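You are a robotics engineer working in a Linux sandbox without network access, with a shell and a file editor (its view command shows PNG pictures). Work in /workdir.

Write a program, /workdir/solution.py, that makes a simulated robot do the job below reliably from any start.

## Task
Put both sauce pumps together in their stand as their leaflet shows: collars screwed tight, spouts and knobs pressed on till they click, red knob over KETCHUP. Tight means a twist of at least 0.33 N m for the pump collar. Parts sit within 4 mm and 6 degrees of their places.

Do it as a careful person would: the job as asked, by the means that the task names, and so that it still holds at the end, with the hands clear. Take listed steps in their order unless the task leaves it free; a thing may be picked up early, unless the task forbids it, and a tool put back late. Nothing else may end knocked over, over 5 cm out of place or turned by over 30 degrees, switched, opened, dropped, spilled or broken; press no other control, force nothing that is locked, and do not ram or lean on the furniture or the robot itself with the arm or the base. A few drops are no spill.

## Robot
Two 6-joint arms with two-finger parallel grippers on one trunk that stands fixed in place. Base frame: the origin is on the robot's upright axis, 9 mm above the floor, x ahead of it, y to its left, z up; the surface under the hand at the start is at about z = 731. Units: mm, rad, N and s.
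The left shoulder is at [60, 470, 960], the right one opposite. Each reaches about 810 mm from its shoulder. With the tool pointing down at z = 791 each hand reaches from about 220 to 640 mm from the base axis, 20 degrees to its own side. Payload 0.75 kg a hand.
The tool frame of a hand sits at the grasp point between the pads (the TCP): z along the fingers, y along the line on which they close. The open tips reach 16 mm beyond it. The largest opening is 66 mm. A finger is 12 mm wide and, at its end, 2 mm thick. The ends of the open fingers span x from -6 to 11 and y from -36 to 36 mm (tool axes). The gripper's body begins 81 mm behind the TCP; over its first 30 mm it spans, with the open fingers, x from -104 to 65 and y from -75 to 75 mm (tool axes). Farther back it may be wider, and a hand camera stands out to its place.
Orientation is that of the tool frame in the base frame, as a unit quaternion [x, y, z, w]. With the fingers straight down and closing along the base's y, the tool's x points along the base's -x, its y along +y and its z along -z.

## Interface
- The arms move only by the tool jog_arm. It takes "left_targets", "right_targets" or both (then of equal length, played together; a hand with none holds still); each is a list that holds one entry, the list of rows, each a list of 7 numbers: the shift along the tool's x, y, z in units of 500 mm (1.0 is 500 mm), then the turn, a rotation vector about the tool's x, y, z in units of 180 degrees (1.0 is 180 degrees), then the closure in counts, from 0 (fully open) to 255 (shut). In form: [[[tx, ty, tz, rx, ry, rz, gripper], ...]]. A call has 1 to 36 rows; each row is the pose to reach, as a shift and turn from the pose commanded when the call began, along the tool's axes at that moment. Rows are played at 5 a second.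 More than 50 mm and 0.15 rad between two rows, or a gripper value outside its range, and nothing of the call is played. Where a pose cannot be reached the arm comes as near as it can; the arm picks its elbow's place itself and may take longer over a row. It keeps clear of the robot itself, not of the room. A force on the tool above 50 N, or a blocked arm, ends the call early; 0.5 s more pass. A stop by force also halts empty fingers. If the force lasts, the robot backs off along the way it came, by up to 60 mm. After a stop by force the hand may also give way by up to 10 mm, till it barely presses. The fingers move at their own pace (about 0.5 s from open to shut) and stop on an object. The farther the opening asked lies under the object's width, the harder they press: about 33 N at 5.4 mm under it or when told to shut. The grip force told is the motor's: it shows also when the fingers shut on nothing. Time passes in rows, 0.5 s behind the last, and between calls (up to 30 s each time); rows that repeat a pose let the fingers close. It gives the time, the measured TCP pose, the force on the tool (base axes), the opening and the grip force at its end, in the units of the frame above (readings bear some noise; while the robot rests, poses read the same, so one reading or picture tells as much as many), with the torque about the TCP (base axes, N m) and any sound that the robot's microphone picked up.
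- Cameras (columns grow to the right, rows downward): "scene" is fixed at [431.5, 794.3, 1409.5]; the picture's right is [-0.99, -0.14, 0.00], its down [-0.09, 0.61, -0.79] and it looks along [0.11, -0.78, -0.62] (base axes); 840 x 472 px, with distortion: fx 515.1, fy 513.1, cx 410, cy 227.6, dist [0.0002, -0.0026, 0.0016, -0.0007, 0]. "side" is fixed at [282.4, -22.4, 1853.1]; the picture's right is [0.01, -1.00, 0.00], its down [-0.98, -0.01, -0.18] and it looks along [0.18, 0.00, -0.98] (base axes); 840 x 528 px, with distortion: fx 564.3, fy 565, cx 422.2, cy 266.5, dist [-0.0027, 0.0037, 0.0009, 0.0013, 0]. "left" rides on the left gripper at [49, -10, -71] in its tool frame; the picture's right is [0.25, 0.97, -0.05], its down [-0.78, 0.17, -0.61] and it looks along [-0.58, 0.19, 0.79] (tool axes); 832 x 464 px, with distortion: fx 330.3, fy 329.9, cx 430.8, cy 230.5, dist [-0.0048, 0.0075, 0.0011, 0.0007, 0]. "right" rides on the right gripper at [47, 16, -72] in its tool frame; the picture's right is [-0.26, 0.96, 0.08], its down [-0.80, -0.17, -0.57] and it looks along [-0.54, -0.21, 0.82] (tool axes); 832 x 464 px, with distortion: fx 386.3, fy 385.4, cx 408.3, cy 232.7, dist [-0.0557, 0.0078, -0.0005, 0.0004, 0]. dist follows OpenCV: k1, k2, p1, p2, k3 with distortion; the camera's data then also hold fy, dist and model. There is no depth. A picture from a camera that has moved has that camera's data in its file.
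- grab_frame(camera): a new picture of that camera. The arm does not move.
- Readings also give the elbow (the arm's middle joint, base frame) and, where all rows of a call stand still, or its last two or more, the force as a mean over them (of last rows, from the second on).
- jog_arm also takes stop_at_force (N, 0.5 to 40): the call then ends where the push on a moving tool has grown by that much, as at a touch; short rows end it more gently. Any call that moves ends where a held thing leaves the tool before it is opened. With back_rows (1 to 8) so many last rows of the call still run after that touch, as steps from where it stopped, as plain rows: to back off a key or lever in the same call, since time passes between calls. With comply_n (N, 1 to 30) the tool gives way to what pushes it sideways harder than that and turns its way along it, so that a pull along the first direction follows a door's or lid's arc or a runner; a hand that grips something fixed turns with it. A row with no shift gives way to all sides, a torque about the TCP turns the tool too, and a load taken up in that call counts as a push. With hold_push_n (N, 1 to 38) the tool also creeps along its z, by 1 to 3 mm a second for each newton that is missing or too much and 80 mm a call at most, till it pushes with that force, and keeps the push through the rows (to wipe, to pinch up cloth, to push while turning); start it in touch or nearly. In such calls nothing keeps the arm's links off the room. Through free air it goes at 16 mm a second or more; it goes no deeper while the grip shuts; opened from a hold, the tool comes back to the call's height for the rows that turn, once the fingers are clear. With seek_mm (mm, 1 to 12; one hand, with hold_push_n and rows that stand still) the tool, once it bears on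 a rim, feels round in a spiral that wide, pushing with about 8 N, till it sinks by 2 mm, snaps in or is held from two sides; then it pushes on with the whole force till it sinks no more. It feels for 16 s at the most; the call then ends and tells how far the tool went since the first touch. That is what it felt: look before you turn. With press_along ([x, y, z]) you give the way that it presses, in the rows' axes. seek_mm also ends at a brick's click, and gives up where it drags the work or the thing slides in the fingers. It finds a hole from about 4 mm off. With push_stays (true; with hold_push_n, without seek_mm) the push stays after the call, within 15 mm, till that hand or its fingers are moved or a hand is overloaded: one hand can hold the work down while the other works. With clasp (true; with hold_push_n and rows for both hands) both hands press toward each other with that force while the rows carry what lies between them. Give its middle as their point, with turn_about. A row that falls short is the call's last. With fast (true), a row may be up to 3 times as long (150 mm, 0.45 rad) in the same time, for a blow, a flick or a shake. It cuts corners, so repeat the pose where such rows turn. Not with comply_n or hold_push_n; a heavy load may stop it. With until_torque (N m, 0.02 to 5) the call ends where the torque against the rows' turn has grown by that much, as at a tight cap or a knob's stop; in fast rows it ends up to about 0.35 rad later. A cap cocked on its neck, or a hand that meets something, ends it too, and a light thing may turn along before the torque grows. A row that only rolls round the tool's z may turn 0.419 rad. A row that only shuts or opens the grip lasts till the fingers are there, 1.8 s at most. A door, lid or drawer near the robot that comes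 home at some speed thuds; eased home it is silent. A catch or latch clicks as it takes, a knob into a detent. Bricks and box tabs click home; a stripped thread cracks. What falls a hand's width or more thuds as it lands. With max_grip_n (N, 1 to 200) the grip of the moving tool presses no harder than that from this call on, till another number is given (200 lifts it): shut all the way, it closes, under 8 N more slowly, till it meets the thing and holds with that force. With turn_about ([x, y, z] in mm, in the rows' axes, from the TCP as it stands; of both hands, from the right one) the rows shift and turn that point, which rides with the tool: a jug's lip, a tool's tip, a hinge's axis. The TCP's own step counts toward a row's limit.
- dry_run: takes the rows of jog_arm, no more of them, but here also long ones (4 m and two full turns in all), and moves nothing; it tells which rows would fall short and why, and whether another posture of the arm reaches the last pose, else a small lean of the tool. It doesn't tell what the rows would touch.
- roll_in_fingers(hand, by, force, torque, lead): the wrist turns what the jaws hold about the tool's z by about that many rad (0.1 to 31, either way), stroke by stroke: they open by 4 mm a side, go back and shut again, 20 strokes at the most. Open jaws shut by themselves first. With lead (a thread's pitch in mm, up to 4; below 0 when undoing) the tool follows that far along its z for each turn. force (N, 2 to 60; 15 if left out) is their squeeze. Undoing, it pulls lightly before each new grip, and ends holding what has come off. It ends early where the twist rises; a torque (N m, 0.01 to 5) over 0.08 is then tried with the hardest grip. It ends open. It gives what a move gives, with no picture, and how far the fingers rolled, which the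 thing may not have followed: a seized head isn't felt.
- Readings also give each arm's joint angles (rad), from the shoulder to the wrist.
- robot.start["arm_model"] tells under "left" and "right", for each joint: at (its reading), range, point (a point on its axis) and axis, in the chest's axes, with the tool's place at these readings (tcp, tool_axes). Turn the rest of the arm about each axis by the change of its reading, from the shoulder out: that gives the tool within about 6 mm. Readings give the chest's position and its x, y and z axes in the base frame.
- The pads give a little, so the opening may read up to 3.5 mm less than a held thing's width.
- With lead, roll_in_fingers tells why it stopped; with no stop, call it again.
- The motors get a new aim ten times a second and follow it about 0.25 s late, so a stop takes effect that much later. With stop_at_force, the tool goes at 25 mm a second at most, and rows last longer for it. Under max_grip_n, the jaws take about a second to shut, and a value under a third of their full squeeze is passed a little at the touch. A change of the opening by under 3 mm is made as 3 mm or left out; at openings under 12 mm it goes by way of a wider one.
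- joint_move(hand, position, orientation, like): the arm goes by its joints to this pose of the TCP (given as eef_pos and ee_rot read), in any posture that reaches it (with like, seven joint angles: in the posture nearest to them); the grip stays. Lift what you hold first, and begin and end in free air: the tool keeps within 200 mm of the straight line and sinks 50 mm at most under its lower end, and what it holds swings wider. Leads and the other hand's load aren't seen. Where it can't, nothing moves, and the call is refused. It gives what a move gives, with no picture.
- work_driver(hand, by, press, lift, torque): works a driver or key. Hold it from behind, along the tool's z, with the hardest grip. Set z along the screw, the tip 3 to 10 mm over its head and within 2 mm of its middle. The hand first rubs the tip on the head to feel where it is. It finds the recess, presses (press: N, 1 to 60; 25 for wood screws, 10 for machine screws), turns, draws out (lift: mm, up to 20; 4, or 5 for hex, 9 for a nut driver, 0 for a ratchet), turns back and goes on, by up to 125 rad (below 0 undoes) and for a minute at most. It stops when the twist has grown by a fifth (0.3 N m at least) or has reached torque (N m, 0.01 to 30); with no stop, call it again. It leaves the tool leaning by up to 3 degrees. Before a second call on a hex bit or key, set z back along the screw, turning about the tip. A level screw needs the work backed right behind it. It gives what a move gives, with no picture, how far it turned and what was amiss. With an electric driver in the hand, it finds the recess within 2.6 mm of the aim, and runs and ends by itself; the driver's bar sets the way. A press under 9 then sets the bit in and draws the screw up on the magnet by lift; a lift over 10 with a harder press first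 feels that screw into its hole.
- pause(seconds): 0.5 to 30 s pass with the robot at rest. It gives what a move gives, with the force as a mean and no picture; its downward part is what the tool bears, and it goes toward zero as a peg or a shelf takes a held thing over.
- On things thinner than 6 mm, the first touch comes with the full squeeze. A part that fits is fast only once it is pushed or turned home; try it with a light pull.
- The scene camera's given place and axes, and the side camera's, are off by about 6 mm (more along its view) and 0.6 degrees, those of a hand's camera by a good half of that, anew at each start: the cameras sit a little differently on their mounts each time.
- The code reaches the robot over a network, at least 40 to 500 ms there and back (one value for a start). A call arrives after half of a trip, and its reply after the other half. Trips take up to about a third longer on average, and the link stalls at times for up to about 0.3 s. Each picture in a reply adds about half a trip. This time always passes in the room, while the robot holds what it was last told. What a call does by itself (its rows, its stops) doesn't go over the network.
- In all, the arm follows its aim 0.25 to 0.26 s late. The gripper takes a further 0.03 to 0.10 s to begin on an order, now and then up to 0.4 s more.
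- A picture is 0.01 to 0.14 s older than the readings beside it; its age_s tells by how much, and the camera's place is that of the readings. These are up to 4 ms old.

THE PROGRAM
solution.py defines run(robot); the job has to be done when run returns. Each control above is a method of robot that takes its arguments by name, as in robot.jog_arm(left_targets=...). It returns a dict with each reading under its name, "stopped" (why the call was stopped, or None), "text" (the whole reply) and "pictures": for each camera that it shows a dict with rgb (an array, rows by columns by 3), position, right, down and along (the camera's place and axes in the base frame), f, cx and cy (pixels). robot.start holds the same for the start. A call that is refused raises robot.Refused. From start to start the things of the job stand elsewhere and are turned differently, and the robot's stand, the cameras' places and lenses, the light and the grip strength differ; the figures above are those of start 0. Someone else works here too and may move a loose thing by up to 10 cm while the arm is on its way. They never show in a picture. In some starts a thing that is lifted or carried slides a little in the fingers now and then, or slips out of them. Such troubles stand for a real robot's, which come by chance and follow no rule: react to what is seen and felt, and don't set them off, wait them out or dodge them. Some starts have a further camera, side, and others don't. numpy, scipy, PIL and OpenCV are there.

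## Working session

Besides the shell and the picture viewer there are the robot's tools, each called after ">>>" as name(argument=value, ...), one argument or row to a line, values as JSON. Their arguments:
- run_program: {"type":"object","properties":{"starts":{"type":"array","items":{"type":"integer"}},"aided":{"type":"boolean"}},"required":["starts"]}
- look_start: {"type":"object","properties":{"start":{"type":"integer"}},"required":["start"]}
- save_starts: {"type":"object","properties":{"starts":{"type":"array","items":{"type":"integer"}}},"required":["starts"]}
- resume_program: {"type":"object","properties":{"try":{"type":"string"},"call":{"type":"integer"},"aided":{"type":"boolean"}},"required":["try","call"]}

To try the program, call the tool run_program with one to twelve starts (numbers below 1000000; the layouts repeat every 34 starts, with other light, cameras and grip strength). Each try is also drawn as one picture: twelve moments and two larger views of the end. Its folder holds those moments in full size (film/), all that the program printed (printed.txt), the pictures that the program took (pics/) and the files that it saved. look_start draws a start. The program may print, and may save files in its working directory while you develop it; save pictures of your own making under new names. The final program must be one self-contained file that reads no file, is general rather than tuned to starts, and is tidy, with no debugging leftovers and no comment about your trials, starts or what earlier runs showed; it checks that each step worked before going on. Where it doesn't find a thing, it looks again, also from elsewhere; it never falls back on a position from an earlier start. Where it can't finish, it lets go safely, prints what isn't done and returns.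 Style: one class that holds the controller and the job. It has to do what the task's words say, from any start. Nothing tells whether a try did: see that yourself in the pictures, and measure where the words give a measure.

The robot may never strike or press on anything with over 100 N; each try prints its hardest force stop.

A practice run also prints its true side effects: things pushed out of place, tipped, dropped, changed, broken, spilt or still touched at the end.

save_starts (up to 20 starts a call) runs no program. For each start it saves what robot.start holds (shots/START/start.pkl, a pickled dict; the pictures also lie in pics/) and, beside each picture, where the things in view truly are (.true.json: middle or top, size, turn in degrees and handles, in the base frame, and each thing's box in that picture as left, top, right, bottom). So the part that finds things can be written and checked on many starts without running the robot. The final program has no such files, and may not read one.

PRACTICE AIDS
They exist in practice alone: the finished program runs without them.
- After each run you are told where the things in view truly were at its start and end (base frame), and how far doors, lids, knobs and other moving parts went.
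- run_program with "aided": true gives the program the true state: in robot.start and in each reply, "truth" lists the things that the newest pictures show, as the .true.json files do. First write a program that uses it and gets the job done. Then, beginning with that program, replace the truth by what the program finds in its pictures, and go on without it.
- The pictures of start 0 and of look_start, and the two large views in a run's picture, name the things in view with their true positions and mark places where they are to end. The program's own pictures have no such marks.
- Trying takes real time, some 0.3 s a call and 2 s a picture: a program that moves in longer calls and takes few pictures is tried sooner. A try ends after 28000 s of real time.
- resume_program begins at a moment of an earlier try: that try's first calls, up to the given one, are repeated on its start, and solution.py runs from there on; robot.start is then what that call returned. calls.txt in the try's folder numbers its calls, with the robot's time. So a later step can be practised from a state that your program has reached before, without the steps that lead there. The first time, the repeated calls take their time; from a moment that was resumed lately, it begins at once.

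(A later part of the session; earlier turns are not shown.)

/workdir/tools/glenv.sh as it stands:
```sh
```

```bash
cd /workdir && cat code/f_move.py code/g_plan.py
```

```text
    # ----------------------------------------------------------------------------------------------- moving

    def note_pose(self, arm, reading, q):
        arm.reading, arm.q = reading, joints(arm.shoulder, reading, q)[0] if abs(q[4]) > .05 else q

    def note(self, reply):
        for arm in self.arms:
            at, quaternion, angles, arm.width, arm.force, arm.moment = (np.array(reply[f"{arm.hand}_{name}"]) for name in (
                "eef_pos", "ee_rot", "joint angles", "gripper_width", "contact_force", "moment"))
            self.note_pose(arm, pose(Rotation.from_quat(quaternion).as_matrix(), at),
                           np.delete(angles, 2) * np.where([1, 0, 0, 1, 0, 1], -SIDE[arm.hand], 1))
        self.heard = reply.get("text", "")

    def play(self, arm, aims, **options):
        """Commands the tool through poses; tells whether a stop that the options ask for ended it."""
        rows = [arm.aim]
        for aim in aims:
            last, step = rows[-1], gap(rows[-1], aim)
            count = int(max(norm(step[:3]) / .14, norm(step[3:]) / 47)) + 1
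            rows += [nudged(last, step * (k + 1) / count) for k in range(count)]
        while len(rows) > 1:
            steps = gap(np.eye(4), inverse(arm.aim) @ np.array(rows[1:37]))
            steps = steps[np.cumsum(norm(steps[:, :3]) > 2.9) == 0]
            targets = np.c_[steps[:, 3:] / 500, steps[:, :3] / np.pi, [round(255 - 255 * arm.opening / WIDE_OPEN)] * len(steps)]
            reply = self.robot.jog_arm(**{f"{arm.hand}_targets": [targets.tolist()]}, **options)
            self.note(reply)
            rows = rows[len(steps):]
            arm.aim = rows[0]
            if reply["stopped"]:
                arm.aim, arm.in_step = arm.reading, False
                if "as much as was asked" in reply["text"]:
                    return True
                raise RuntimeError(f"the {arm.hand} arm was stopped: {reply['stopped']}")
        return False

    def drive(self, arm, path, push=None, **options):
        """Takes the joints along a path, making up for sag and friction; in touch, with a push (N) at the tips."""
        path = np.array(path) - self.offsets[arm.slot]
        (sag, play), steps, ways = sag_and_play(path), np.diff(np.r_[arm.q[None], path], axis=0), [np.zeros(6)]
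        moving = np.abs(steps).sum(0) > LEAST_MOVE
        for step in steps:
            ways.append(np.clip(ways[-1] + 2 * step / LEAST_MOVE, -1, 1) * moving)
        aims = path - sag + ways[1:] * play + arm.trim
        if push is not None:
            aims += [np.r_[np.cross(apply(links(arm.shoulder, q)[3], TIPS), push), push] @ joint_twists(arm.shoulder, q)
                     / STIFFNESS for q in path]
        stopped = self.play(arm, links(arm.shoulder, np.r_[aims, aims[-1:]])[3], **options)
        if push is None and abs(arm.q[4]) > .15 and span(links(arm.shoulder, path[-1])[3], arm.reading, 100) < 4:
            arm.trim = np.clip(.9 * arm.trim + .3 * (path[-1] - arm.q) * moving, -.25 * DEG, .25 * DEG)
        return stopped

    def reach(self, arm, T, near=None):
        return joints(arm.shoulder, T @ inverse(arm.tool.T), self.angles(arm) if near is None else near)

    def trace(self, arm, tools):
        """The joint angles that take the tool on through a row of poses."""
        path = [self.angles(arm)]
        for T in tools:
            path.append(self.reach(arm, T, path[-1])[0].clip(JOINT_LOW - .06, JOINT_HIGH + .06))
        if span(links(arm.shoulder, path[-1])[3] @ arm.tool.T, tools[-1]) > 1 + span(tools[0], tools[-1]) / 8:
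            raise RuntimeError(f"the {arm.hand} arm does not reach that far")
        return path[1:]

    def glide(self, arm, T, pace=10, push=None):
        """Moves the tool in a straight line, by about so many mm a row; gives the step that is then missing."""
        here = self.pose_of(arm.tool)
        self.drive(arm, self.trace(arm, nudged(here, np.outer(eased(span(here, T) / pace), gap(here, T)))), push)
        return gap(self.pose_of(arm.tool), T)

    def close_in(self, arm, T, within=1., pace=10):
        """Glides and corrects until the tool is within so many mm of the pose; tells whether the way was free."""
        for _ in range(4):
            missing = self.glide(arm, T, pace)
            if norm(missing[3:]) > 4.5 or norm(missing * [60, 60, 60, 1, 1, .5]) < within:
                break
        return norm(missing[3:]) < 3.5

    def open_to(self, arm, opening):
        arm.opening = min(opening, WIDE_OPEN)
        self.play(arm, [arm.aim] * 2)

    def room(self, tools, balls, obstacles, far):
        """For each solid and each tool pose, how far it stays from balls that ride with the tool, up to far."""
        groups = np.pad(balls, ((0, -len(balls) % 16), (0, 0)), "edge").reshape(-1, 16, 4).astype("f")
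        centres, found = groups[..., :3].mean(1), [np.full(len(tools), far, "f")]
        reach = (norm(groups[..., :3] - centres[:, None]) + groups[..., 3]).max(1) + far
        for shape, W, size in obstacles:
            M = (inverse(W) @ tools / size).astype("f")
            coarse = apply(M, centres).astype("f")
            for body in SOLIDS[shape]:
                i, j = np.nonzero(distance_to(body, coarse) * size < reach)
                if len(i):
                    points = groups[j, :, :3] @ M[i, :3, :3].swapaxes(1, 2) + M[i, None, :3, 3]
                    found.append(found[0].copy())
                    np.minimum.at(found[-1], i, (distance_to(body, points) * size - groups[j, :, 3]).min(1))
        return np.array(found)

    def obstacles(self, but=None):
        return [("platform", np.eye(4), 1)] + [
            (frame.shape, self.pose_of(frame), self.scale) for frame in self.frames
            if frame.shape in SOLIDS and frame.known and frame is not but and not (frame.parent and frame.parent.arm)]

    def load(self, arm):
        """Balls round a hand and what it holds, in the tool's frame."""
        balls = hand_balls(max(arm.width, arm.opening))
        if arm.held:
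            balls = np.r_[balls, np.insert(apply(scaled(arm.held.T, self.scale), arm.held.kind.cloud), 3, 3, axis=1)]
        return balls

    def apart(self, arm, path, others):
        """For each posture of an arm, how far it stays from the other arm in any of its postures."""
        found = []
        for one, postures in ((arm, path), (arm.other, others)):
            balls = [(0, 0, -5, 40), (0, 40, -70, 55), (0, -40, -70, 55), (40, 0, -90, 42), (-70, 0, -120, 50),
                     (0, 0, -135, 50), (0, 0, -200, 55)]
            if one.held:
                balls.append((*apply(one.held.T, one.held.kind.shape.middle), one.held.kind.shape.radius))
            balls, (_, fore, _, tool) = np.array(balls), links(one.shoulder, np.array(postures))
            found += [np.concatenate([apply(tool, balls[:, :3]), apply(fore, np.outer([60, 150, 230], X))], 1),
                      np.r_[balls[:, 3], 55, 55, 55]]
        own, radii, theirs, their_radii = found
        return (norm(own[:, :, None, None] - theirs) - radii[:, None, None] - their_radii).min((1, 2, 3))

    def routes(self, arm, start, goal):
        """Ways from one posture to another, the plainest first."""
        def raised(q, height):
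            tool = links(arm.shoulder, q)[3][:3, 3]
            return q - np.eye(6)[1] * max(height - tool[2], 0) / max(norm(tool - arm.shoulder), 300)

        heights = links(arm.shoulder, np.array([start, goal]))[3][:, 2, 3]
        for height in heights.min() + np.array([0, 30, 60, 100, 140, 190, 250, 320]):
            yield [start, raised(start, height), raised((start + goal) / 2, height), raised(goal, height), goal]
        for number in range(60):
            via = [raised(q, height + self.random.uniform(20, 200)) + self.random.normal(0, number / 300, 6)
                   for q, height in zip((start, goal), heights)]
            between = arm.parked + self.random.random() * ((via[0] + via[1]) / 2 - arm.parked)
            yield np.clip([start, via[0], between, via[1], goal], JOINT_LOW + [0, 0, .35, 0, 0, 0], JOINT_HIGH)

    def travel(self, arm, goal):
        """Takes an arm to a posture on a way that keeps clear of everything; the other arm makes room."""
        start, balls, obstacles, best = self.angles(arm), self.load(arm), self.obstacles(), (-np.inf,)
        if norm(goal - start) < .01:
            return
        for stops in self.routes(arm, start, goal):
            path = joint_line(stops, .018)
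            tools = links(arm.shoulder, path)[3]
            room, way = self.room(tools, balls, obstacles, 30).min(0), np.r_[0, np.cumsum(span(tools[1:], tools[:-1], 100))]
            need = np.minimum(min(room[0], 8) - 2 + .2 * way, min(room[-1], 8) - 2 + .2 * (way[-1] - way)).clip(None, 28)
            best = max(best, ((room - need).min(), path, tools, room), key=lambda found: found[0])
            if best[0] >= 0:
                break
        _, path, tools, room = best
        if room.min() < min(room[0], room[-1], 5) - 2:
            raise RuntimeError(f"the {arm.hand} arm finds no free way")
        gaps = self.apart(arm, path, [self.angles(arm.other)])
        if gaps.min() < min(gaps[0] - 3, 15) and goal is not arm.parked:
            self.park(arm.other)
        steps = np.maximum(span(tools[1:], tools[:-1], 335), 200 * np.abs(np.diff(path, axis=0)).max(1))
        way = np.cumsum(steps) - steps / 2
        pace = np.minimum(5 * np.sqrt(np.minimum(way, steps.sum() - way)), 5 + 1.3 * np.minimum(room[1:], room[:-1]).clip(0))
        rows = np.r_[0, np.cumsum(steps / pace)]
        marks = np.linspace(0, rows[-1], int(rows[-1]) + 2)[1:]
        self.drive(arm, np.transpose([np.interp(marks, rows, angles) for angles in path.T]))
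        if not arm.in_step:
            self.get_in_step(arm, self.angles(arm))

    def get_in_step(self, arm, q):
        """An absolute move in free air, after which the commanded pose is known exactly."""
        q = q - self.offsets[arm.slot]
        aim = links(arm.shoulder, q - sag_and_play(q)[0])[3]
        like = np.insert(q * np.where([1, 0, 0, 1, 0, 1], -SIDE[arm.hand], 1), 2, 0)
        self.note(self.robot.joint_move(hand=arm.hand, position=aim[:3, 3].tolist(), like=like.tolist(),
                                        orientation=Rotation.from_matrix(aim[:3, :3]).as_quat().tolist()))
        arm.aim, arm.in_step = aim, True

    def park(self, arm):
        self.travel(arm, arm.parked)

    def make_room(self, arm, postures):
        if self.apart(arm, postures, [self.angles(arm.other)]).min() < 15:
            self.park(arm.other)

    def watch(self, arm, point, others=(), rise=30, nearest=170):
        """Puts a hand where its camera sees a point from about so many degrees above, clear of the other's postures."""
        radial, others = np.arctan2(*(point - arm.shoulder)[1::-1]), [*others, self.angles(arm.other)]
        aside, above, distance = (grid.ravel() for grid in np.meshgrid(
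            np.arange(-60, 61, 15), np.arange(15, 76, 10), nearest + np.array([0, 40, 90, 160])))
        R = tool_axes(radial + aside * DEG, (52 - above) * DEG)
        eyes = point - R @ arm.mount[:3, 2] * distance[:, None]
        postures, margin = self.reach(arm, pose(R, eyes - R @ arm.mount[:3, 3]), np.zeros(6))
        cost = np.abs(aside) / 40 + np.abs(above - rise) / 15 + distance / 60 + 99 * (margin < .03)
        arm.opening, tools = WIDE_OPEN, links(arm.shoulder, postures)[3]
        cost += 99 * (self.room(tools, self.load(arm), self.obstacles(), 30).min(0) < 28)
        cost += (99 if len(others) > 1 else 2) * (self.apart(arm, postures, others) < 18)
        ring = point + 14 * np.array([X, Y, -X, -Y, 0 * Z])
        bodies = [(MESHES[shape], scaled(W, size)) for shape, W, size in self.obstacles() if shape in MESHES]
        bodies += [(MESHES["finger"], self.pose_of(finger)) for finger in arm.other.fingers]
        for k in np.argsort(cost)[:30]:
            to_camera = inverse(tools[k] @ arm.mount)
            points = apply(to_camera, ring)
            cost[k] += (cast([(shape, to_camera @ W) for shape, W in bodies], points / points[:, 2:])[0]
                        < points[:, 2] - 30).sum() + self.random.random() / 2 - 9
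        if cost.min() > 50:
            return False
        self.travel(arm, postures[cost.argmin()])
        return True

    # --------------------------------------------------------------------------------------------- planning

    def grips_of(self, kind):
        return stretched(kind.grips, self.scale) @ pose(at=-TIPS)

    def crowding(self, tools, openings, obstacles, lenient=False):
        """The cost of being near to things, at tool poses and on the way there."""
        cost = np.zeros(len(tools))
        for back, opening in itertools.product((0, 14, 34), np.unique(openings)):
            i = np.flatnonzero((openings == opening) & np.isfinite(cost))
            room = self.room(backed(tools[i], back), hand_balls(opening * self.scale), obstacles, 12)
            cost[i] = np.maximum(cost[i], np.where(room < .5 - 2 * lenient, np.inf,
                                                   8 * np.exp(-room.clip(-2) / 2.5) - .06).sum(0))
        return cost

    def strain(self, arm, tools, lift, lenient=False):
        """The cost of tool poses to an arm that must also lift them and draw them back."""
        cost, i = np.full(len(tools), np.inf), np.flatnonzero(tools[:, 2, 2] < .1)
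        i = i[norm(tools[i, :3, 3] - HAND * tools[i, :3, 2] - arm.shoulder) < norm(UPPER_ARM) + FOREARM]
        q, margin = joints(arm.shoulder, tools[i])
        moved, margins = joints(arm.shoulder, np.array([shifted(tools[i], lift * Z), backed(tools[i], 45)]), q)
        margin, bend = np.minimum(margin, margins.min(0)), (np.r_[q[None], moved][..., 4] * np.sign(q[:, 4])).min(0)
        cost[i] = np.where(margin < -.03 * lenient, np.inf, 1.5 * np.exp(-margin.clip(-1) / .06) + 6 * np.exp(-bend.clip(0) / .14)
                           + .15 * (q[:, 3] ** 2 + q[:, 5] ** 2) + 2 * (1 + tools[i, 2, 2]) ** 2)
        return cost

    def holds(self, arm, part, places, grips, openings, lift, lenient=False):
        """For each place of a part and each grip, the least cost of holding it so, and the tool's pose."""
        tools = places[:, None, None] @ stretched(part.kind.likes, self.scale) @ grips[:, None]
        shape, tools = tools.shape[:3], tools.reshape(-1, 4, 4)
        cost = self.strain(arm, tools, lift, lenient)
        i = np.flatnonzero(np.isfinite(cost))
        cost[i] += self.crowding(tools[i], np.broadcast_to(openings[:, None], shape).ravel()[i], self.obstacles(part),
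                                 lenient)
        best = cost.reshape(shape).argmin(2) + np.arange(0, len(cost), shape[2]).reshape(shape[:2])
        return cost[best], tools[best]

    def spots(self, part):
        """Poses in which a part can be laid down in the open, for a new grip or for the other hand."""
        kind, stand = part.kind, self.pose_of(self.stand)
        things = [thing for thing in self.obstacles(part) if thing[0] != "mat"]
        points = np.array(list(itertools.product(range(-290, 100, 15), range(-400, 401, 20), [0.])))
        points[:, 2] = self.ground(points)
        rim = min(kind.shape.radius, 65) + 12
        points = points[np.ptp(self.ground(points[:, None] + rim * np.array([X, Y, -X, -Y, 0 * Z])), axis=1) == 0]
        places = stand @ pose(at=points * self.scale)
        room = self.room(places, np.array([[0, 0, 10, 0], [0, 0, 60, 0]]), things, rim + 70).min(0)
        points = points[np.unique([(norm(places[:, :2, 3] - wish) - 5 * room).argmin()
                                   for wish in ((340, 0), (380, 260), (380, -260))])]
        poses = np.array([pose(about(Z, azimuth * DEG), point) @ rest for point in points
                          for rest in kind.rests[:2 if kind.turns == ROUND or kind.name == "spout" else 1]
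                          for azimuth in range(0, 360 // kind.turns if abs(rest[2, 2]) > .99 else 360, 30)])
        poses = poses[np.ptp(self.ground(apply(poses, kind.cloud)), axis=1) == 0]
        poses = stand @ stretched(poses, self.scale)
        return poses[self.room(poses, np.insert(kind.cloud * self.scale, 3, 0, axis=1), things, 20).min(0) > 15]

    def plan(self, part, goal, patience):
        """The cost, the arm and the grip for taking a part, and the spot where it has to be laid down first, if any."""
        kind, grips = part.kind, self.grips_of(part.kind)
        own = kind.costs + self.crowding(grips, kind.openings, [(kind.name, np.eye(4), self.scale)]) / 2

        def costs(places, lift, wanted):
            found = np.full((len(places), 2, len(grips)), np.inf)
            for number, arm in enumerate(self.arms):
                i = np.flatnonzero(np.isfinite(np.broadcast_to(wanted, (2, len(grips)))[number]))
                if len(i) and len(places):
                    found[:, number, i] = self.holds(arm, part, places, grips[i], kind.openings[i], lift)[0]
            return found

        start = costs(self.pose_of(part)[None], 35, own)[0] + own
        end = costs(goal[None], kind.mouth - kind.drop + 14, own)[0]
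        totals, spots = (start + end)[None], []
        if not totals.min() < start.min() + (end + own).min() + patience and np.isfinite(start.min() + end.min()):
            spots = self.spots(part)
            for wanted in (np.minimum(start, end), own):
                between, onward = costs(spots, 30, wanted), end
                for _ in range(3):
                    via = between + (between + own + onward).min((1, 2), keepdims=True) + patience
                    onward = np.minimum(end, via.min(0, initial=np.inf))
                totals = start + np.r_[end[None], via]
                if totals.min() < 30 + patience:
                    break
        spot, number, grip = np.unravel_index(totals.argmin(), totals.shape)
        return Record(cost=totals.min(), arm=self.arms[number], grip=grip, spot=spots[spot - 1] if spot else None)
```

```bash
cd /workdir && cat code/h_job.py code/z_end.py; cat tools/dev.py; cat solution.py; cat tools/env.sh
```

```text
    # ---------------------------------------------------------------------------------------------- finding

    def find_stand(self, pictures):
        """Places the stand by the pictures, then each camera by the stand."""
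        tops = []
        for picture in pictures.values():
            view, C = develop(self.net, picture), camera_pose(picture)
            rays = rays_through(view, *np.nonzero((view.labels == L.rim) | (view.labels == L.well))) @ C[:3, :3].T
            points = C[:3, 3] + rays * (830 - C[2, 3]) / rays[:, 2:]
            tops.append(points[self.random.random(len(rays)) < (norm(points - C[:3, 3]) / view.focal / 2) ** 2])
        tops = np.concatenate(tops)
        tops = tops[norm(tops[:, :2]) < 900]
        if len(tops) < 50:
            return False
        self.stand.T = pose(at=np.median(tops, 0) - 80 * Z)
        return any([self.take_in({name: pictures[name]}) for name in sorted(pictures, reverse=True)])

    def look_round(self, arm):
        """Takes views of a hand's side of the table."""
        for x, y in ((-170, 70), (10, 190), (-160, 300), (-20, 380)):
            if self.watch(arm, apply(self.stand.T, (x, y * SIDE[arm.hand], 30)), rise=65, nearest=280):
                self.look(arm.hand)

    def survey(self):
        """Finds the stand and all the parts."""
        if not self.find_stand(self.robot.start["pictures"]):
            raise RuntimeError("the stand is not to be seen")
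        for arm in self.arms:
            self.get_in_step(arm, self.angles(arm))
        for arm in self.arms:
            self.look_round(arm)
        for kind in sorted(KINDS.values(), key=lambda kind: -kind.shape.radius):
            for _ in kind.bays:
                part = self.add_frame(self.stand, np.eye(4), np.zeros(6), kind.name)
                part.kind, part.bay = kind, None
                self.parts.append(part)
                self.find(part, self.views)

    def seek(self, part):
        """Looks for a part that is not where it was: first round that place, then all over the table."""
        place = self.pose_of(part)[:3, 3]
        arms, part.known, self.views = sorted(self.arms, key=lambda arm: norm(place - arm.shoulder)), False, []
        self.look(*(name for name in self.cameras if name not in HANDS))
        if self.watch(arms[0], place, rise=65, nearest=300):
            self.look(arms[0].hand)
        for arm in arms + [None]:
            if self.find(part, self.views) > .45 or not arm:
                return
            self.look_round(arm)

    def shows(self, part):
        return part.fit is None or part.fit > SHOWS

    # --------------------------------------------------------------------------------------------- handling

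    def go_to(self, arm, T):
        """Travels to a pose in the posture that was planned for it."""
        self.travel(arm, self.reach(arm, T, np.zeros(6))[0])

    def pick(self, arm, part, number):
        """Takes a part with one of its grips and lifts it."""
        kind, grip, opening = part.kind, self.grips_of(part.kind)[number], part.kind.openings[[number]]
        planned = self.holds(arm, part, self.pose_of(part)[None], grip[None], opening, 35)[1][0, 0]
        arm.opening, arm.release, arm.grasp = opening[0] * self.scale, opening, kind.widths[number] * self.scale
        self.make_room(arm, self.reach(arm, planned[None], np.zeros(6))[0])
        self.go_to(arm, backed(planned, 45))
        for back in (16, 0):
            self.lay(part, 1 + back / 8)
            self.look(arm.hand)
            tool = nearest_like(kind, self.pose_of(part), planned @ inverse(grip), self.scale) @ grip
            part.known = self.shows(part)
            if not part.known or span(tool, planned, 50) > 9:
                raise RuntimeError(f"the {kind.name} has moved")
            if not self.close_in(arm, backed(tool, back), 1.3 + back / 20):
                raise RuntimeError(f"the way to the {kind.name} is blocked")
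        slip = gap(np.eye(4), inverse(self.pose_of(arm.tool)) @ tool) * [0, 1, 0, 1, 0, 1]
        self.open_to(arm, 0)
        arm.held, part.parent, part.T = part, arm.tool, nudged(np.eye(4), slip) @ inverse(grip)
        self.loosen(part, (2, 5, 2, 1.5, .7, 1.5))
        self.check_grip(arm)
        self.glide(arm, shifted(tool, 35 * Z))
        self.check_held(arm, arm.hand)

    def grips_well(self, arm):
        return max(arm.grasp - 5, .6) < arm.width < arm.grasp + 3

    def check_grip(self, arm):
        if not self.grips_well(arm):
            raise RuntimeError(f"the {arm.held.kind.name} is not in the grip")

    def check_held(self, arm, *cameras):
        self.check_grip(arm)
        self.look(*cameras)

    def let_go(self, arm, parent):
        """Opens the hand and draws it back."""
        part, arm.held = arm.held, None
        self.hang(part, parent, (3, 3, 3, 2, 2, 2))
        self.open_to(arm, arm.release[0] * self.scale)
        self.glide(arm, backed(self.pose_of(arm.tool), 42))

    def carry(self, arm, places, height):
        """Takes the held part to so many mm over the best of some places; gives its pose there and the arm's postures."""
        part = arm.held
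        costs, tools = self.holds(arm, part, places, inverse(part.T)[None], arm.release, height, lenient=True)
        if not np.isfinite(costs.min()):
            raise RuntimeError(f"the {part.kind.name} sits badly in the hand")
        tool = tools[costs.argmin(), 0]
        postures = self.reach(arm, shifted(tool, np.outer([height, height / 2, 0], Z)), np.zeros(6))[0]
        self.make_room(arm, postures)
        self.travel(arm, postures[0])
        return tool @ part.T, postures

    def set_down(self, arm, spots):
        part = arm.held
        spot = self.carry(arm, spots, 30)[0]
        self.loosen(part, (1.5, 3, 1.5, 1, .7, 1), .7)
        self.check_held(arm, arm.hand)
        self.close_in(arm, nearest_like(part.kind, spot, self.pose_of(part), self.scale) @ inverse(part.T), 2, 6)
        self.let_go(arm, self.stand)
        self.look(arm.hand)
        part.known = self.shows(part)
        self.lay(part, 1)

    def recover(self):
        """After trouble, draws the hands out of tight places and gives up what they no longer hold."""
        for arm in self.arms:
            part, here = arm.held, self.pose_of(arm.tool)
            if part and not self.grips_well(arm):
                self.let_go(arm, self.stand)
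                part.T, part.known = shifted(part.T, -part.T[2, 3] * Z), False
            elif self.room(here[None], self.load(arm), self.obstacles(), 10).min() < 8:
                self.glide(arm, shifted(here, 20 * Z) if part else backed(here, 35))

    # ------------------------------------------------------------------------------------------- assembling

    def host_of(self, kind, bay):
        return self.seated.get((kind.host, bay), self.stand)

    def seat_of(self, kind, bay, height=0):
        """The pose of a part on its way in, so many mm over its seat.

        High up, a collar goes by the top of the plunger. The grate leans, to leave room for a finger at the stand's wall.
        """
        T = self.in_world(self.host_of(kind, bay), pose(at=kind.seat * [1, bay, 1] + kind.mouth * Z))
        T = pose(aligning(T[:3, 2], self.stand.T[:3, 2]) @ T[:3, :3], T[:3, 3])
        aside = np.zeros(3)
        if kind.name == "collar":
            top = self.in_world(self.seated["plunger", bay], pose(at=73 * Z))
            aside = (inverse(T) @ top)[:3, 3] * [1, 1, 0] * np.interp(height, [26, 38], [0, 1])
        T = T @ pose(at=aside + (height - kind.mouth) * self.scale * Z)
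        return T @ swung(np.eye(4), about(Y, -20 * DEG), -21.5 * self.scale * X) if kind.name == "grate" else T

    def stir(self, frame):
        """Allows for the play of a seated part and of those that it sits in."""
        while frame is not self.stand:
            self.P[frame.slot, frame.slot] += np.diag(np.array([.1 * DEG, .1 * DEG, .5 * DEG, .5, .5, .1]) ** 2)
            frame = frame.parent

    def insert(self, arm, bay):
        """Lines the held part up over its seat, with both hands' cameras on it, and lowers it in."""
        part, kind = arm.held, arm.held.kind

        def tool_at(height):
            return nearest_like(kind, self.seat_of(kind, bay, height), planned @ part.T, self.scale) @ inverse(part.T)

        def miss(height):
            return gap(self.pose_of(part), tool_at(height) @ part.T)

        place, postures = self.carry(arm, self.seat_of(kind, bay, kind.drop)[None], kind.mouth - kind.drop + 14)
        planned = place @ inverse(part.T)
        cameras = [arm.hand] + [arm.other.hand] * self.watch(arm.other, self.seat_of(kind, bay, kind.mouth)[:3, 3],
                                                             postures, 30 if bay else 55)
        self.stir(self.host_of(kind, bay))
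        self.loosen(part, (1.5, 3, 1.5, 1, .7, 1), .7)
        self.check_held(arm, *cameras)
        for mouth in (46, 23) if kind.name == "collar" else (kind.mouth,):
            for _ in range(3):
                for _ in range(3):
                    self.close_in(arm, tool_at(mouth + 4), .9)
                    self.check_held(arm, *cameras)
                    if norm(miss(mouth + 4)[3:5]) < 1.1:
                        break
                entered = max(mouth - 6, kind.drop)
                self.glide(arm, tool_at(entered), 3)
                if miss(entered)[5] > -2.7:
                    break
                self.loosen(part, (2, 5, 2, 1.5, .7, 1.5), .5)
            else:
                raise RuntimeError(f"the {kind.name} does not go in")
        self.close_in(arm, tool_at(kind.drop), 2, 7)
        self.check_held(arm, *cameras)
        if kind.name in ("knob", "spout"):
            self.press(arm)
        self.let_go(arm, self.host_of(kind, bay))
        seat = pose(at=kind.seat * [1, bay, 1] + kind.drop * Z * (kind.name == "collar"))
        part.T = seat
        self.stir(part.parent)
        part.bay = bay
        self.look(*cameras)
        self.seated[kind.name, bay] = part
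        return gap(seat, part.T) / ([DEG] * 3 + [1] * 3)

    def press(self, arm):
        """Pushes the held part down, harder and harder, until it clicks."""
        start = self.pose_of(arm.tool)
        for force in range(4, 41, 4):
            self.glide(arm, shifted(start, (self.pose_of(arm.tool) - start)[2, 3] * Z), push=-force * Z)
            if "click" in self.heard:
                break
        clicked = "click" in self.heard
        self.glide(arm, shifted(start, (self.pose_of(arm.tool) - start)[2, 3] * Z), push=0 * Z)
        if not clicked:
            raise RuntimeError(f"the {arm.held.kind.name} does not click")

    def widest_swing(self, collar):
        """The arm, the grip and the first and last azimuth of the widest swing round a collar's axis."""
        axis, found = pose(at=self.pose_of(collar)[:3, 3]), []
        for arm, (tips, *_) in itertools.product(self.arms, grips((0, 0, 15), 0, tilts=range(20, 91, 5), beyond=11, play=0)):
            grip = stretched(tips, self.scale) @ pose(at=-TIPS)
            azimuths = np.arctan2(*(axis[:3, 3] - arm.shoulder)[1::-1]) + np.arange(70, -71, -4) * DEG
            tools = axis @ pose(about(Z, azimuths)) @ grip
            q, margin = joints(arm.shoulder, tools, BENT)
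            room = self.room(tools, hand_balls(60 * self.scale), self.obstacles(collar), 9).min(0)
            ends = np.flatnonzero(np.diff(np.r_[False, (margin > .02) & (q[:, 4] > .2) & (room > 2), False]))
            found += [(b - a + q[a:b, 4].min(), Record(arm=arm, grip=grip, first=azimuths[a], last=azimuths[b - 1]))
                      for a, b in ends.reshape(-1, 2)]
        if not found:
            raise RuntimeError("the collar cannot be reached")
        return max(found, key=lambda swing: swing[0])[1]

    def swing(self, arm, pivot, angle, pace, push=None, **options):
        """Swings the tool round an upright axis, by about so many rad a row."""
        here = self.pose_of(arm.tool)
        tools = [swung(here, about(self.stand.T[:3, 2], angle * share), pivot) for share in eased(abs(angle) / pace)]
        stopped = self.drive(arm, self.trace(arm, tools), push, **options)
        return stopped, heading(self.pose_of(arm.tool) @ inverse(here)) / DEG, arm.moment[2], arm.force

    def screw(self, collar):
        """Turns a collar down, stroke by stroke, until it is tight."""
        swing = self.widest_swing(collar)
        arm = swing.arm

        def tool_at(azimuth):
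            return pose(about(Z, azimuth), self.pose_of(collar)[:3, 3]) @ swing.grip

        posture = self.reach(arm, backed(tool_at(swing.first), 30), BENT)[0]
        postures = self.reach(arm, tool_at(np.linspace(swing.first, swing.last, 5)), BENT)[0]
        arm.opening = 60 * self.scale
        self.make_room(arm, postures)
        self.travel(arm, posture)
        for stroke in range(25):
            self.stir(collar)
            self.loosen(collar, (1, 1, 0, 1, 1, 1.5), .7)
            self.look(arm.hand)
            self.close_in(arm, tool_at(swing.first), 1.3)
            self.open_to(arm, 0)
            stopped = self.swing(arm, self.pose_of(collar)[:3, 3], swing.last - swing.first, .06, -3 * Z, until_torque=.4)[0]
            self.open_to(arm, 60 * self.scale)
            if stopped:
                break
            self.swing(arm, self.pose_of(collar)[:3, 3], swing.first - swing.last, .09)
        self.glide(arm, backed(self.pose_of(arm.tool), 42))
        self.look(arm.hand)

    def choose(self, kind, bay):
        """The loose part that goes into a bay: the nearest, or the knob in the colour of the bay's label."""
        parts = [part for part in self.parts if part.kind is kind and part.bay is None]
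        for part in parts:
            if not part.known:
                self.seek(part)
        parts = [part for part in parts if part.known]
        if not parts:
            raise RuntimeError(f"no {kind.name} is to be seen")
        if kind.name == "knob":
            return max(parts, key=lambda part: part.red * (1 if bay == self.ketchup else -1))
        return max(parts, key=lambda part: part.T[1, 3] * bay)

    def advance(self, kind, bay, attempt):
        """One step toward seating a part, from whatever the hands hold."""
        for arm in self.arms:
            if arm.held:
                return self.insert(arm, bay) if attempt % 2 else self.set_down(arm, self.spots(arm.held))
        part = self.choose(kind, bay)
        plan = self.plan(part, self.seat_of(kind, bay, kind.drop), 4 + 2 * attempt)
        if not np.isfinite(plan.cost):
            part.known = False
            raise RuntimeError(f"the {kind.name} cannot be reached")
        self.pick(plan.arm, part, plan.grip)
        return self.insert(plan.arm, bay) if plan.spot is None else self.set_down(plan.arm, plan.spot[None])

    def put_in(self, kind, bay):
        for attempt in range(8):
            try:
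                self.recover()
                self.advance(kind, bay, attempt)
            except (RuntimeError, self.robot.Refused) as trouble:
                print(f"{kind.name}: {trouble}"[:90])
            if (kind.name, bay) in self.seated:
                return
        raise RuntimeError(f"a {kind.name} could not be put in")

    def run(self):
        if not self.parts:
            self.survey()
            self.ketchup = max((1, -1), key=lambda side: self.redness(self.stand, L.ketchup, side))
            for part in self.parts:
                if part.kind.name == "knob":
                    part.red = self.redness(part, L.knob_top)
        for kind in KINDS.values():
            for bay in sorted(kind.bays, key=lambda bay: bay * self.stand.T[1, 3]):
                if (kind.name, bay) not in self.seated:
                    self.put_in(kind, bay)
                    if kind.name == "collar":
                        self.screw(self.seated[kind.name, bay])
        for arm in self.arms:
            self.park(arm)


def run(robot):
    PumpAssembly(robot).run()


"""Development wrapper: logs calls, looks and states. Options in /workdir/dev.json."""
import sys,os,json,pickle,gzip,time,glob,traceback,shutil,functools,numpy as np
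sys.path[:0]=['/workdir/build']
import sol
from sol import *
np.set_printoptions(precision=1,suppress=True,linewidth=170)
def desc(T):z=T[:3,2];return f'{T[:3,3]} t{np.degrees(np.arccos(np.clip(-z[2],-1,1))):.0f} a{np.degrees(np.arctan2(z[1],z[0])):.0f}'
def pdesc(T):return f'{T[:3,3]} tilt {np.degrees(np.arccos(np.clip(T[2,2],-1,1))):.1f} yaw {np.degrees(heading(T)):.1f}'
def short(v):
    if isinstance(v,Record):
        if hasattr(v,'hand'):return v.hand
        if hasattr(v,'kind'):return f'{v.kind.name}#{v.number}'
        if hasattr(v,'name'):return v.name
        if hasattr(v,'number'):return str(v.shape)
        return '{'+' '.join(f'{k}={short(x)}' for k,x in vars(v).items())+'}'
    if isinstance(v,np.ndarray):return desc(v) if v.shape==(4,4) else str(v) if v.size<8 else f'arr{v.shape}'
    if isinstance(v,(tuple,list)):return '('+','.join(short(x) for x in v[:6])+')'
    if isinstance(v,dict):return ','.join(map(str,v))
    if isinstance(v,float):return f'{v:.2f}'
    return str(v)
def save(c,path):
    d={k:v for k,v in vars(c).items() if k not in('robot','net')}
    with gzip.open(path,'wb',1) as f:pickle.dump(d,f)
def load(path,robot=None,cls=None):
    c=object.__new__(cls or PumpAssembly);vars(c).update(pickle.load(gzip.open(path)));c.robot=robot;c.net=sol.load_net()
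    for p in c.parts:p.kind=KINDS[p.kind.name]
    return c
class Logged:
    def __init__(s,robot,n=0):s.r=robot;s.start=robot.start;s.n=n;s.t=robot.start.get('time',0);s.f=open('trace.txt','w',1);s.depth=0;s.log=open('calls.pkl','wb');s.looks=open('looks.pkl','wb');s.pic={};s.truth=None
    def say(s,*a):print(f'{s.n:4} {s.t:6.1f} '+' '*s.depth,*a,file=s.f)
    def __getattr__(s,name):
        def call(**k):
            try:r=getattr(s.r,name)(**k)
            except s.r.Refused as e:s.say('REFUSED',name,e);raise
            s.n+=1;s.t=r.get('time',s.t)
            for cam in r.get('pictures') or {}:s.pic[cam]=s.n
            if r.get('truth'):s.truth=r['truth']
            pickle.dump((s.n,name,k,{a:b for a,b in r.items() if a!='pictures'}),s.log);s.log.flush()
            ex=[l for l in r['text'].split('\n') if 'ound' in l and 'round' not in l or 'heard' in l or 'microph' in l]
            if r.get('stopped') or ex:s.say('!!',r.get('stopped'),*ex)
            return r
        return s.r.Refused if name=='Refused' else call
QUIET=set('''scale add_frame loosen size angles base_of pose_of in_world in_frame hang twists belief believe in_sight fit take_in look ground guesses lay note_pose note play drive reach
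 trace room obstacles load apart routes grips_of crowding strain holds spots shows host_of seat_of stir check_grip grips_well advance recover check_held go_to make_room run'''.split())
class Dev(PumpAssembly):
    def take_in(c,pictures,*a,**k):
        t=time.process_time();r=super().take_in(pictures,*a,**k);R=c.robot
        frames=[(f.shape,c.pose_of(f),c.size(f),getattr(f,'fit',None),f.number,bool(f.parent and f.parent.arm)) for f in c.frames if f.shape and f.known]
        for name,v in zip(pictures,c.views[-len(pictures):]):
            pickle.dump(dict(n=R.pic.get(name,0),name=name,pic={k:x for k,x in pictures[name].items() if k!='rgb'},labels=cv2.imencode('.png',v.labels)[1],C=c.pose_of(v.camera),frames=frames,truth=R.truth,
                             offsets=c.offsets,tools={a.hand:(c.pose_of(a.tool),float(a.width),c.angles(a)) for a in c.arms}),R.looks)
        R.looks.flush();R.say('look',*pictures,f'stand {r:.2f}',' '.join(f'{p.kind.name[:3]}{p.number}:{p.fit:.2f}' for p in c.parts if p.fit is not None and (p.fit<.6 or p.parent.arm or p is getattr(c,'focus',None))),f'({time.process_time()-t:.1f}s)',
                              *[f'held {pdesc(c.pose_of(a.held))}' for a in c.arms if a.held]);return r
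def traced(name):
    f=getattr(PumpAssembly,name)
    def g(c,*a,**k):
        R=c.robot
        if name in OPT.get('keep',['put_in','insert','screw','press','seek','set_down','pick','tighten']):
            vs=c.views;c.views=[Record(**{**vars(v),'rgb':None}) for v in vs] if c.seated else vs;save(c,f'state_{R.n:04}_{name}.pkl');c.views=vs
        if name=='pick':c.focus=a[1]
        leaf=name in('glide','open_to','travel','get_in_step','find','plan','choose','redness')
        if not leaf and name!='close_in':R.say(name,*map(short,a),*[f'{x}={short(y)}' for x,y in k.items()])
        R.depth+=1;t=time.process_time()
        try:r=f(c,*a,**k)
        except Exception as e:R.say('xx',name,repr(e)[:200]);raise
        finally:R.depth-=1
        t=time.process_time()-t;t=f'({t:.1f}s)' if t>.3 else ''
        if name=='glide':e=gap(a[1],c.pose_of(a[0].tool));R.say(name,a[0].hand,desc(a[1]),'err',e[3:],np.degrees(e[:3]),'F',a[0].force,'Mz',a[0].moment[2],'w',a[0].width,*map(short,k.values()))
        elif name=='open_to':R.say(name,a[0].hand,short(float(a[1])),'->',a[0].width)
        elif name in('travel','get_in_step'):R.say(name,a[0].hand,desc(c.pose_of(a[0].tool)),'err',gap(links(a[0].shoulder,a[1])[3],c.base_of(a[0].tool))[3:],t)
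        elif name=='find':R.say(name,short(a[0]),f'{a[0].fit:.2f}',pdesc(c.pose_of(a[0])),t)
        elif leaf:R.say(name,*map(short,a),'->',short(r),t)
        elif r is not None and name not in('carry',) and not(name in('close_in','watch') and r):R.say(' ->',short(r))
        return r
    return g
OPT=json.load(open('/workdir/dev.json')) if os.path.exists('/workdir/dev.json') else {}
for n,f in vars(PumpAssembly).items():
    if callable(f) and n not in QUIET and n not in OPT.get('quiet',[]) and not n.startswith('_') and not isinstance(f,staticmethod):setattr(Dev,n,traced(n))
def run(robot):
    t0=time.process_time();open('code.py.txt','w').write(open('/workdir/build/sol.py').read().split('\nWEIGHTS = ')[0])
    if robot.start.get('time',0)>0:
        here=os.getcwd().split('_start')[1].split('_')[0]
        path=[p for p in OPT['states'] if p.split('_start')[1].split('/')[0].split('_')[0]==here][0];R=Logged(robot,int(path.split('state_')[1][:4]));c=load('/workdir/runs/'+path,R,Dev)
    else:R=Logged(robot);c=Dev(R)
    try:
        if OPT.get('script'):exec(open('/workdir/'+OPT['script']).read(),{**globals(),'c':c,'R':R})
        else:c.run()
    except Exception:R.say(traceback.format_exc());print(traceback.format_exc()[-400:])
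    save(c,f'state_{R.n:04}_end.pkl');print(f'calls {R.n} time {R.t:.0f} cpu {time.process_time()-t0:.0f} seated {len(c.seated)}')
import sys
sys.path[:0] = ['/workdir/tools']


def run(robot):
    import dev
    dev.run(robot)
. /workdir/tools/glenv.sh
export LP_NUM_THREADS=0 OPENBLAS_NUM_THREADS=1 MALLOC_MMAP_THRESHOLD_=1000000000 MALLOC_TRIM_THRESHOLD_=1000000000
bgrun(){ python -c "import subprocess,sys;subprocess.Popen(sys.argv[2:],stdout=open(sys.argv[1],'w'),stderr=subprocess.STDOUT,stdin=subprocess.DEVNULL,start_new_session=True,preexec_fn=lambda:__import__('os').nice(15))" "$@"; }
waittrain(){ for i in $(seq 1 114); do pgrep -f "python3.13 tools/train.py" >/dev/null || break; sleep 5; done; }
train2(){ rm -f /dev/shm/n*.bin; bgrun /tmp/train11.log python tools/train.py "$@"; sleep 3; bgrun /tmp/train12.log python tools/train.py "$@"; }
export PYTHONPATH=$PYTHONPATH:/workdir/tools:/workdir/build
tr_(){ awk -v a=$2 -v b=$3 '$1>=a && $1<=b' $(python -c "import view;print(view.folder('$1'))")/trace.txt | grep -v " trace \|  -> (\[" | sed -E 's/ +/ /g;s/\[ /[/g;s/^ ([0-9]+) [0-9.]+/\1/;s/ \([0-9.]+s\)//;s/ left / L /;s/ right / R /' | cut -c1-${4:-150}; }
```

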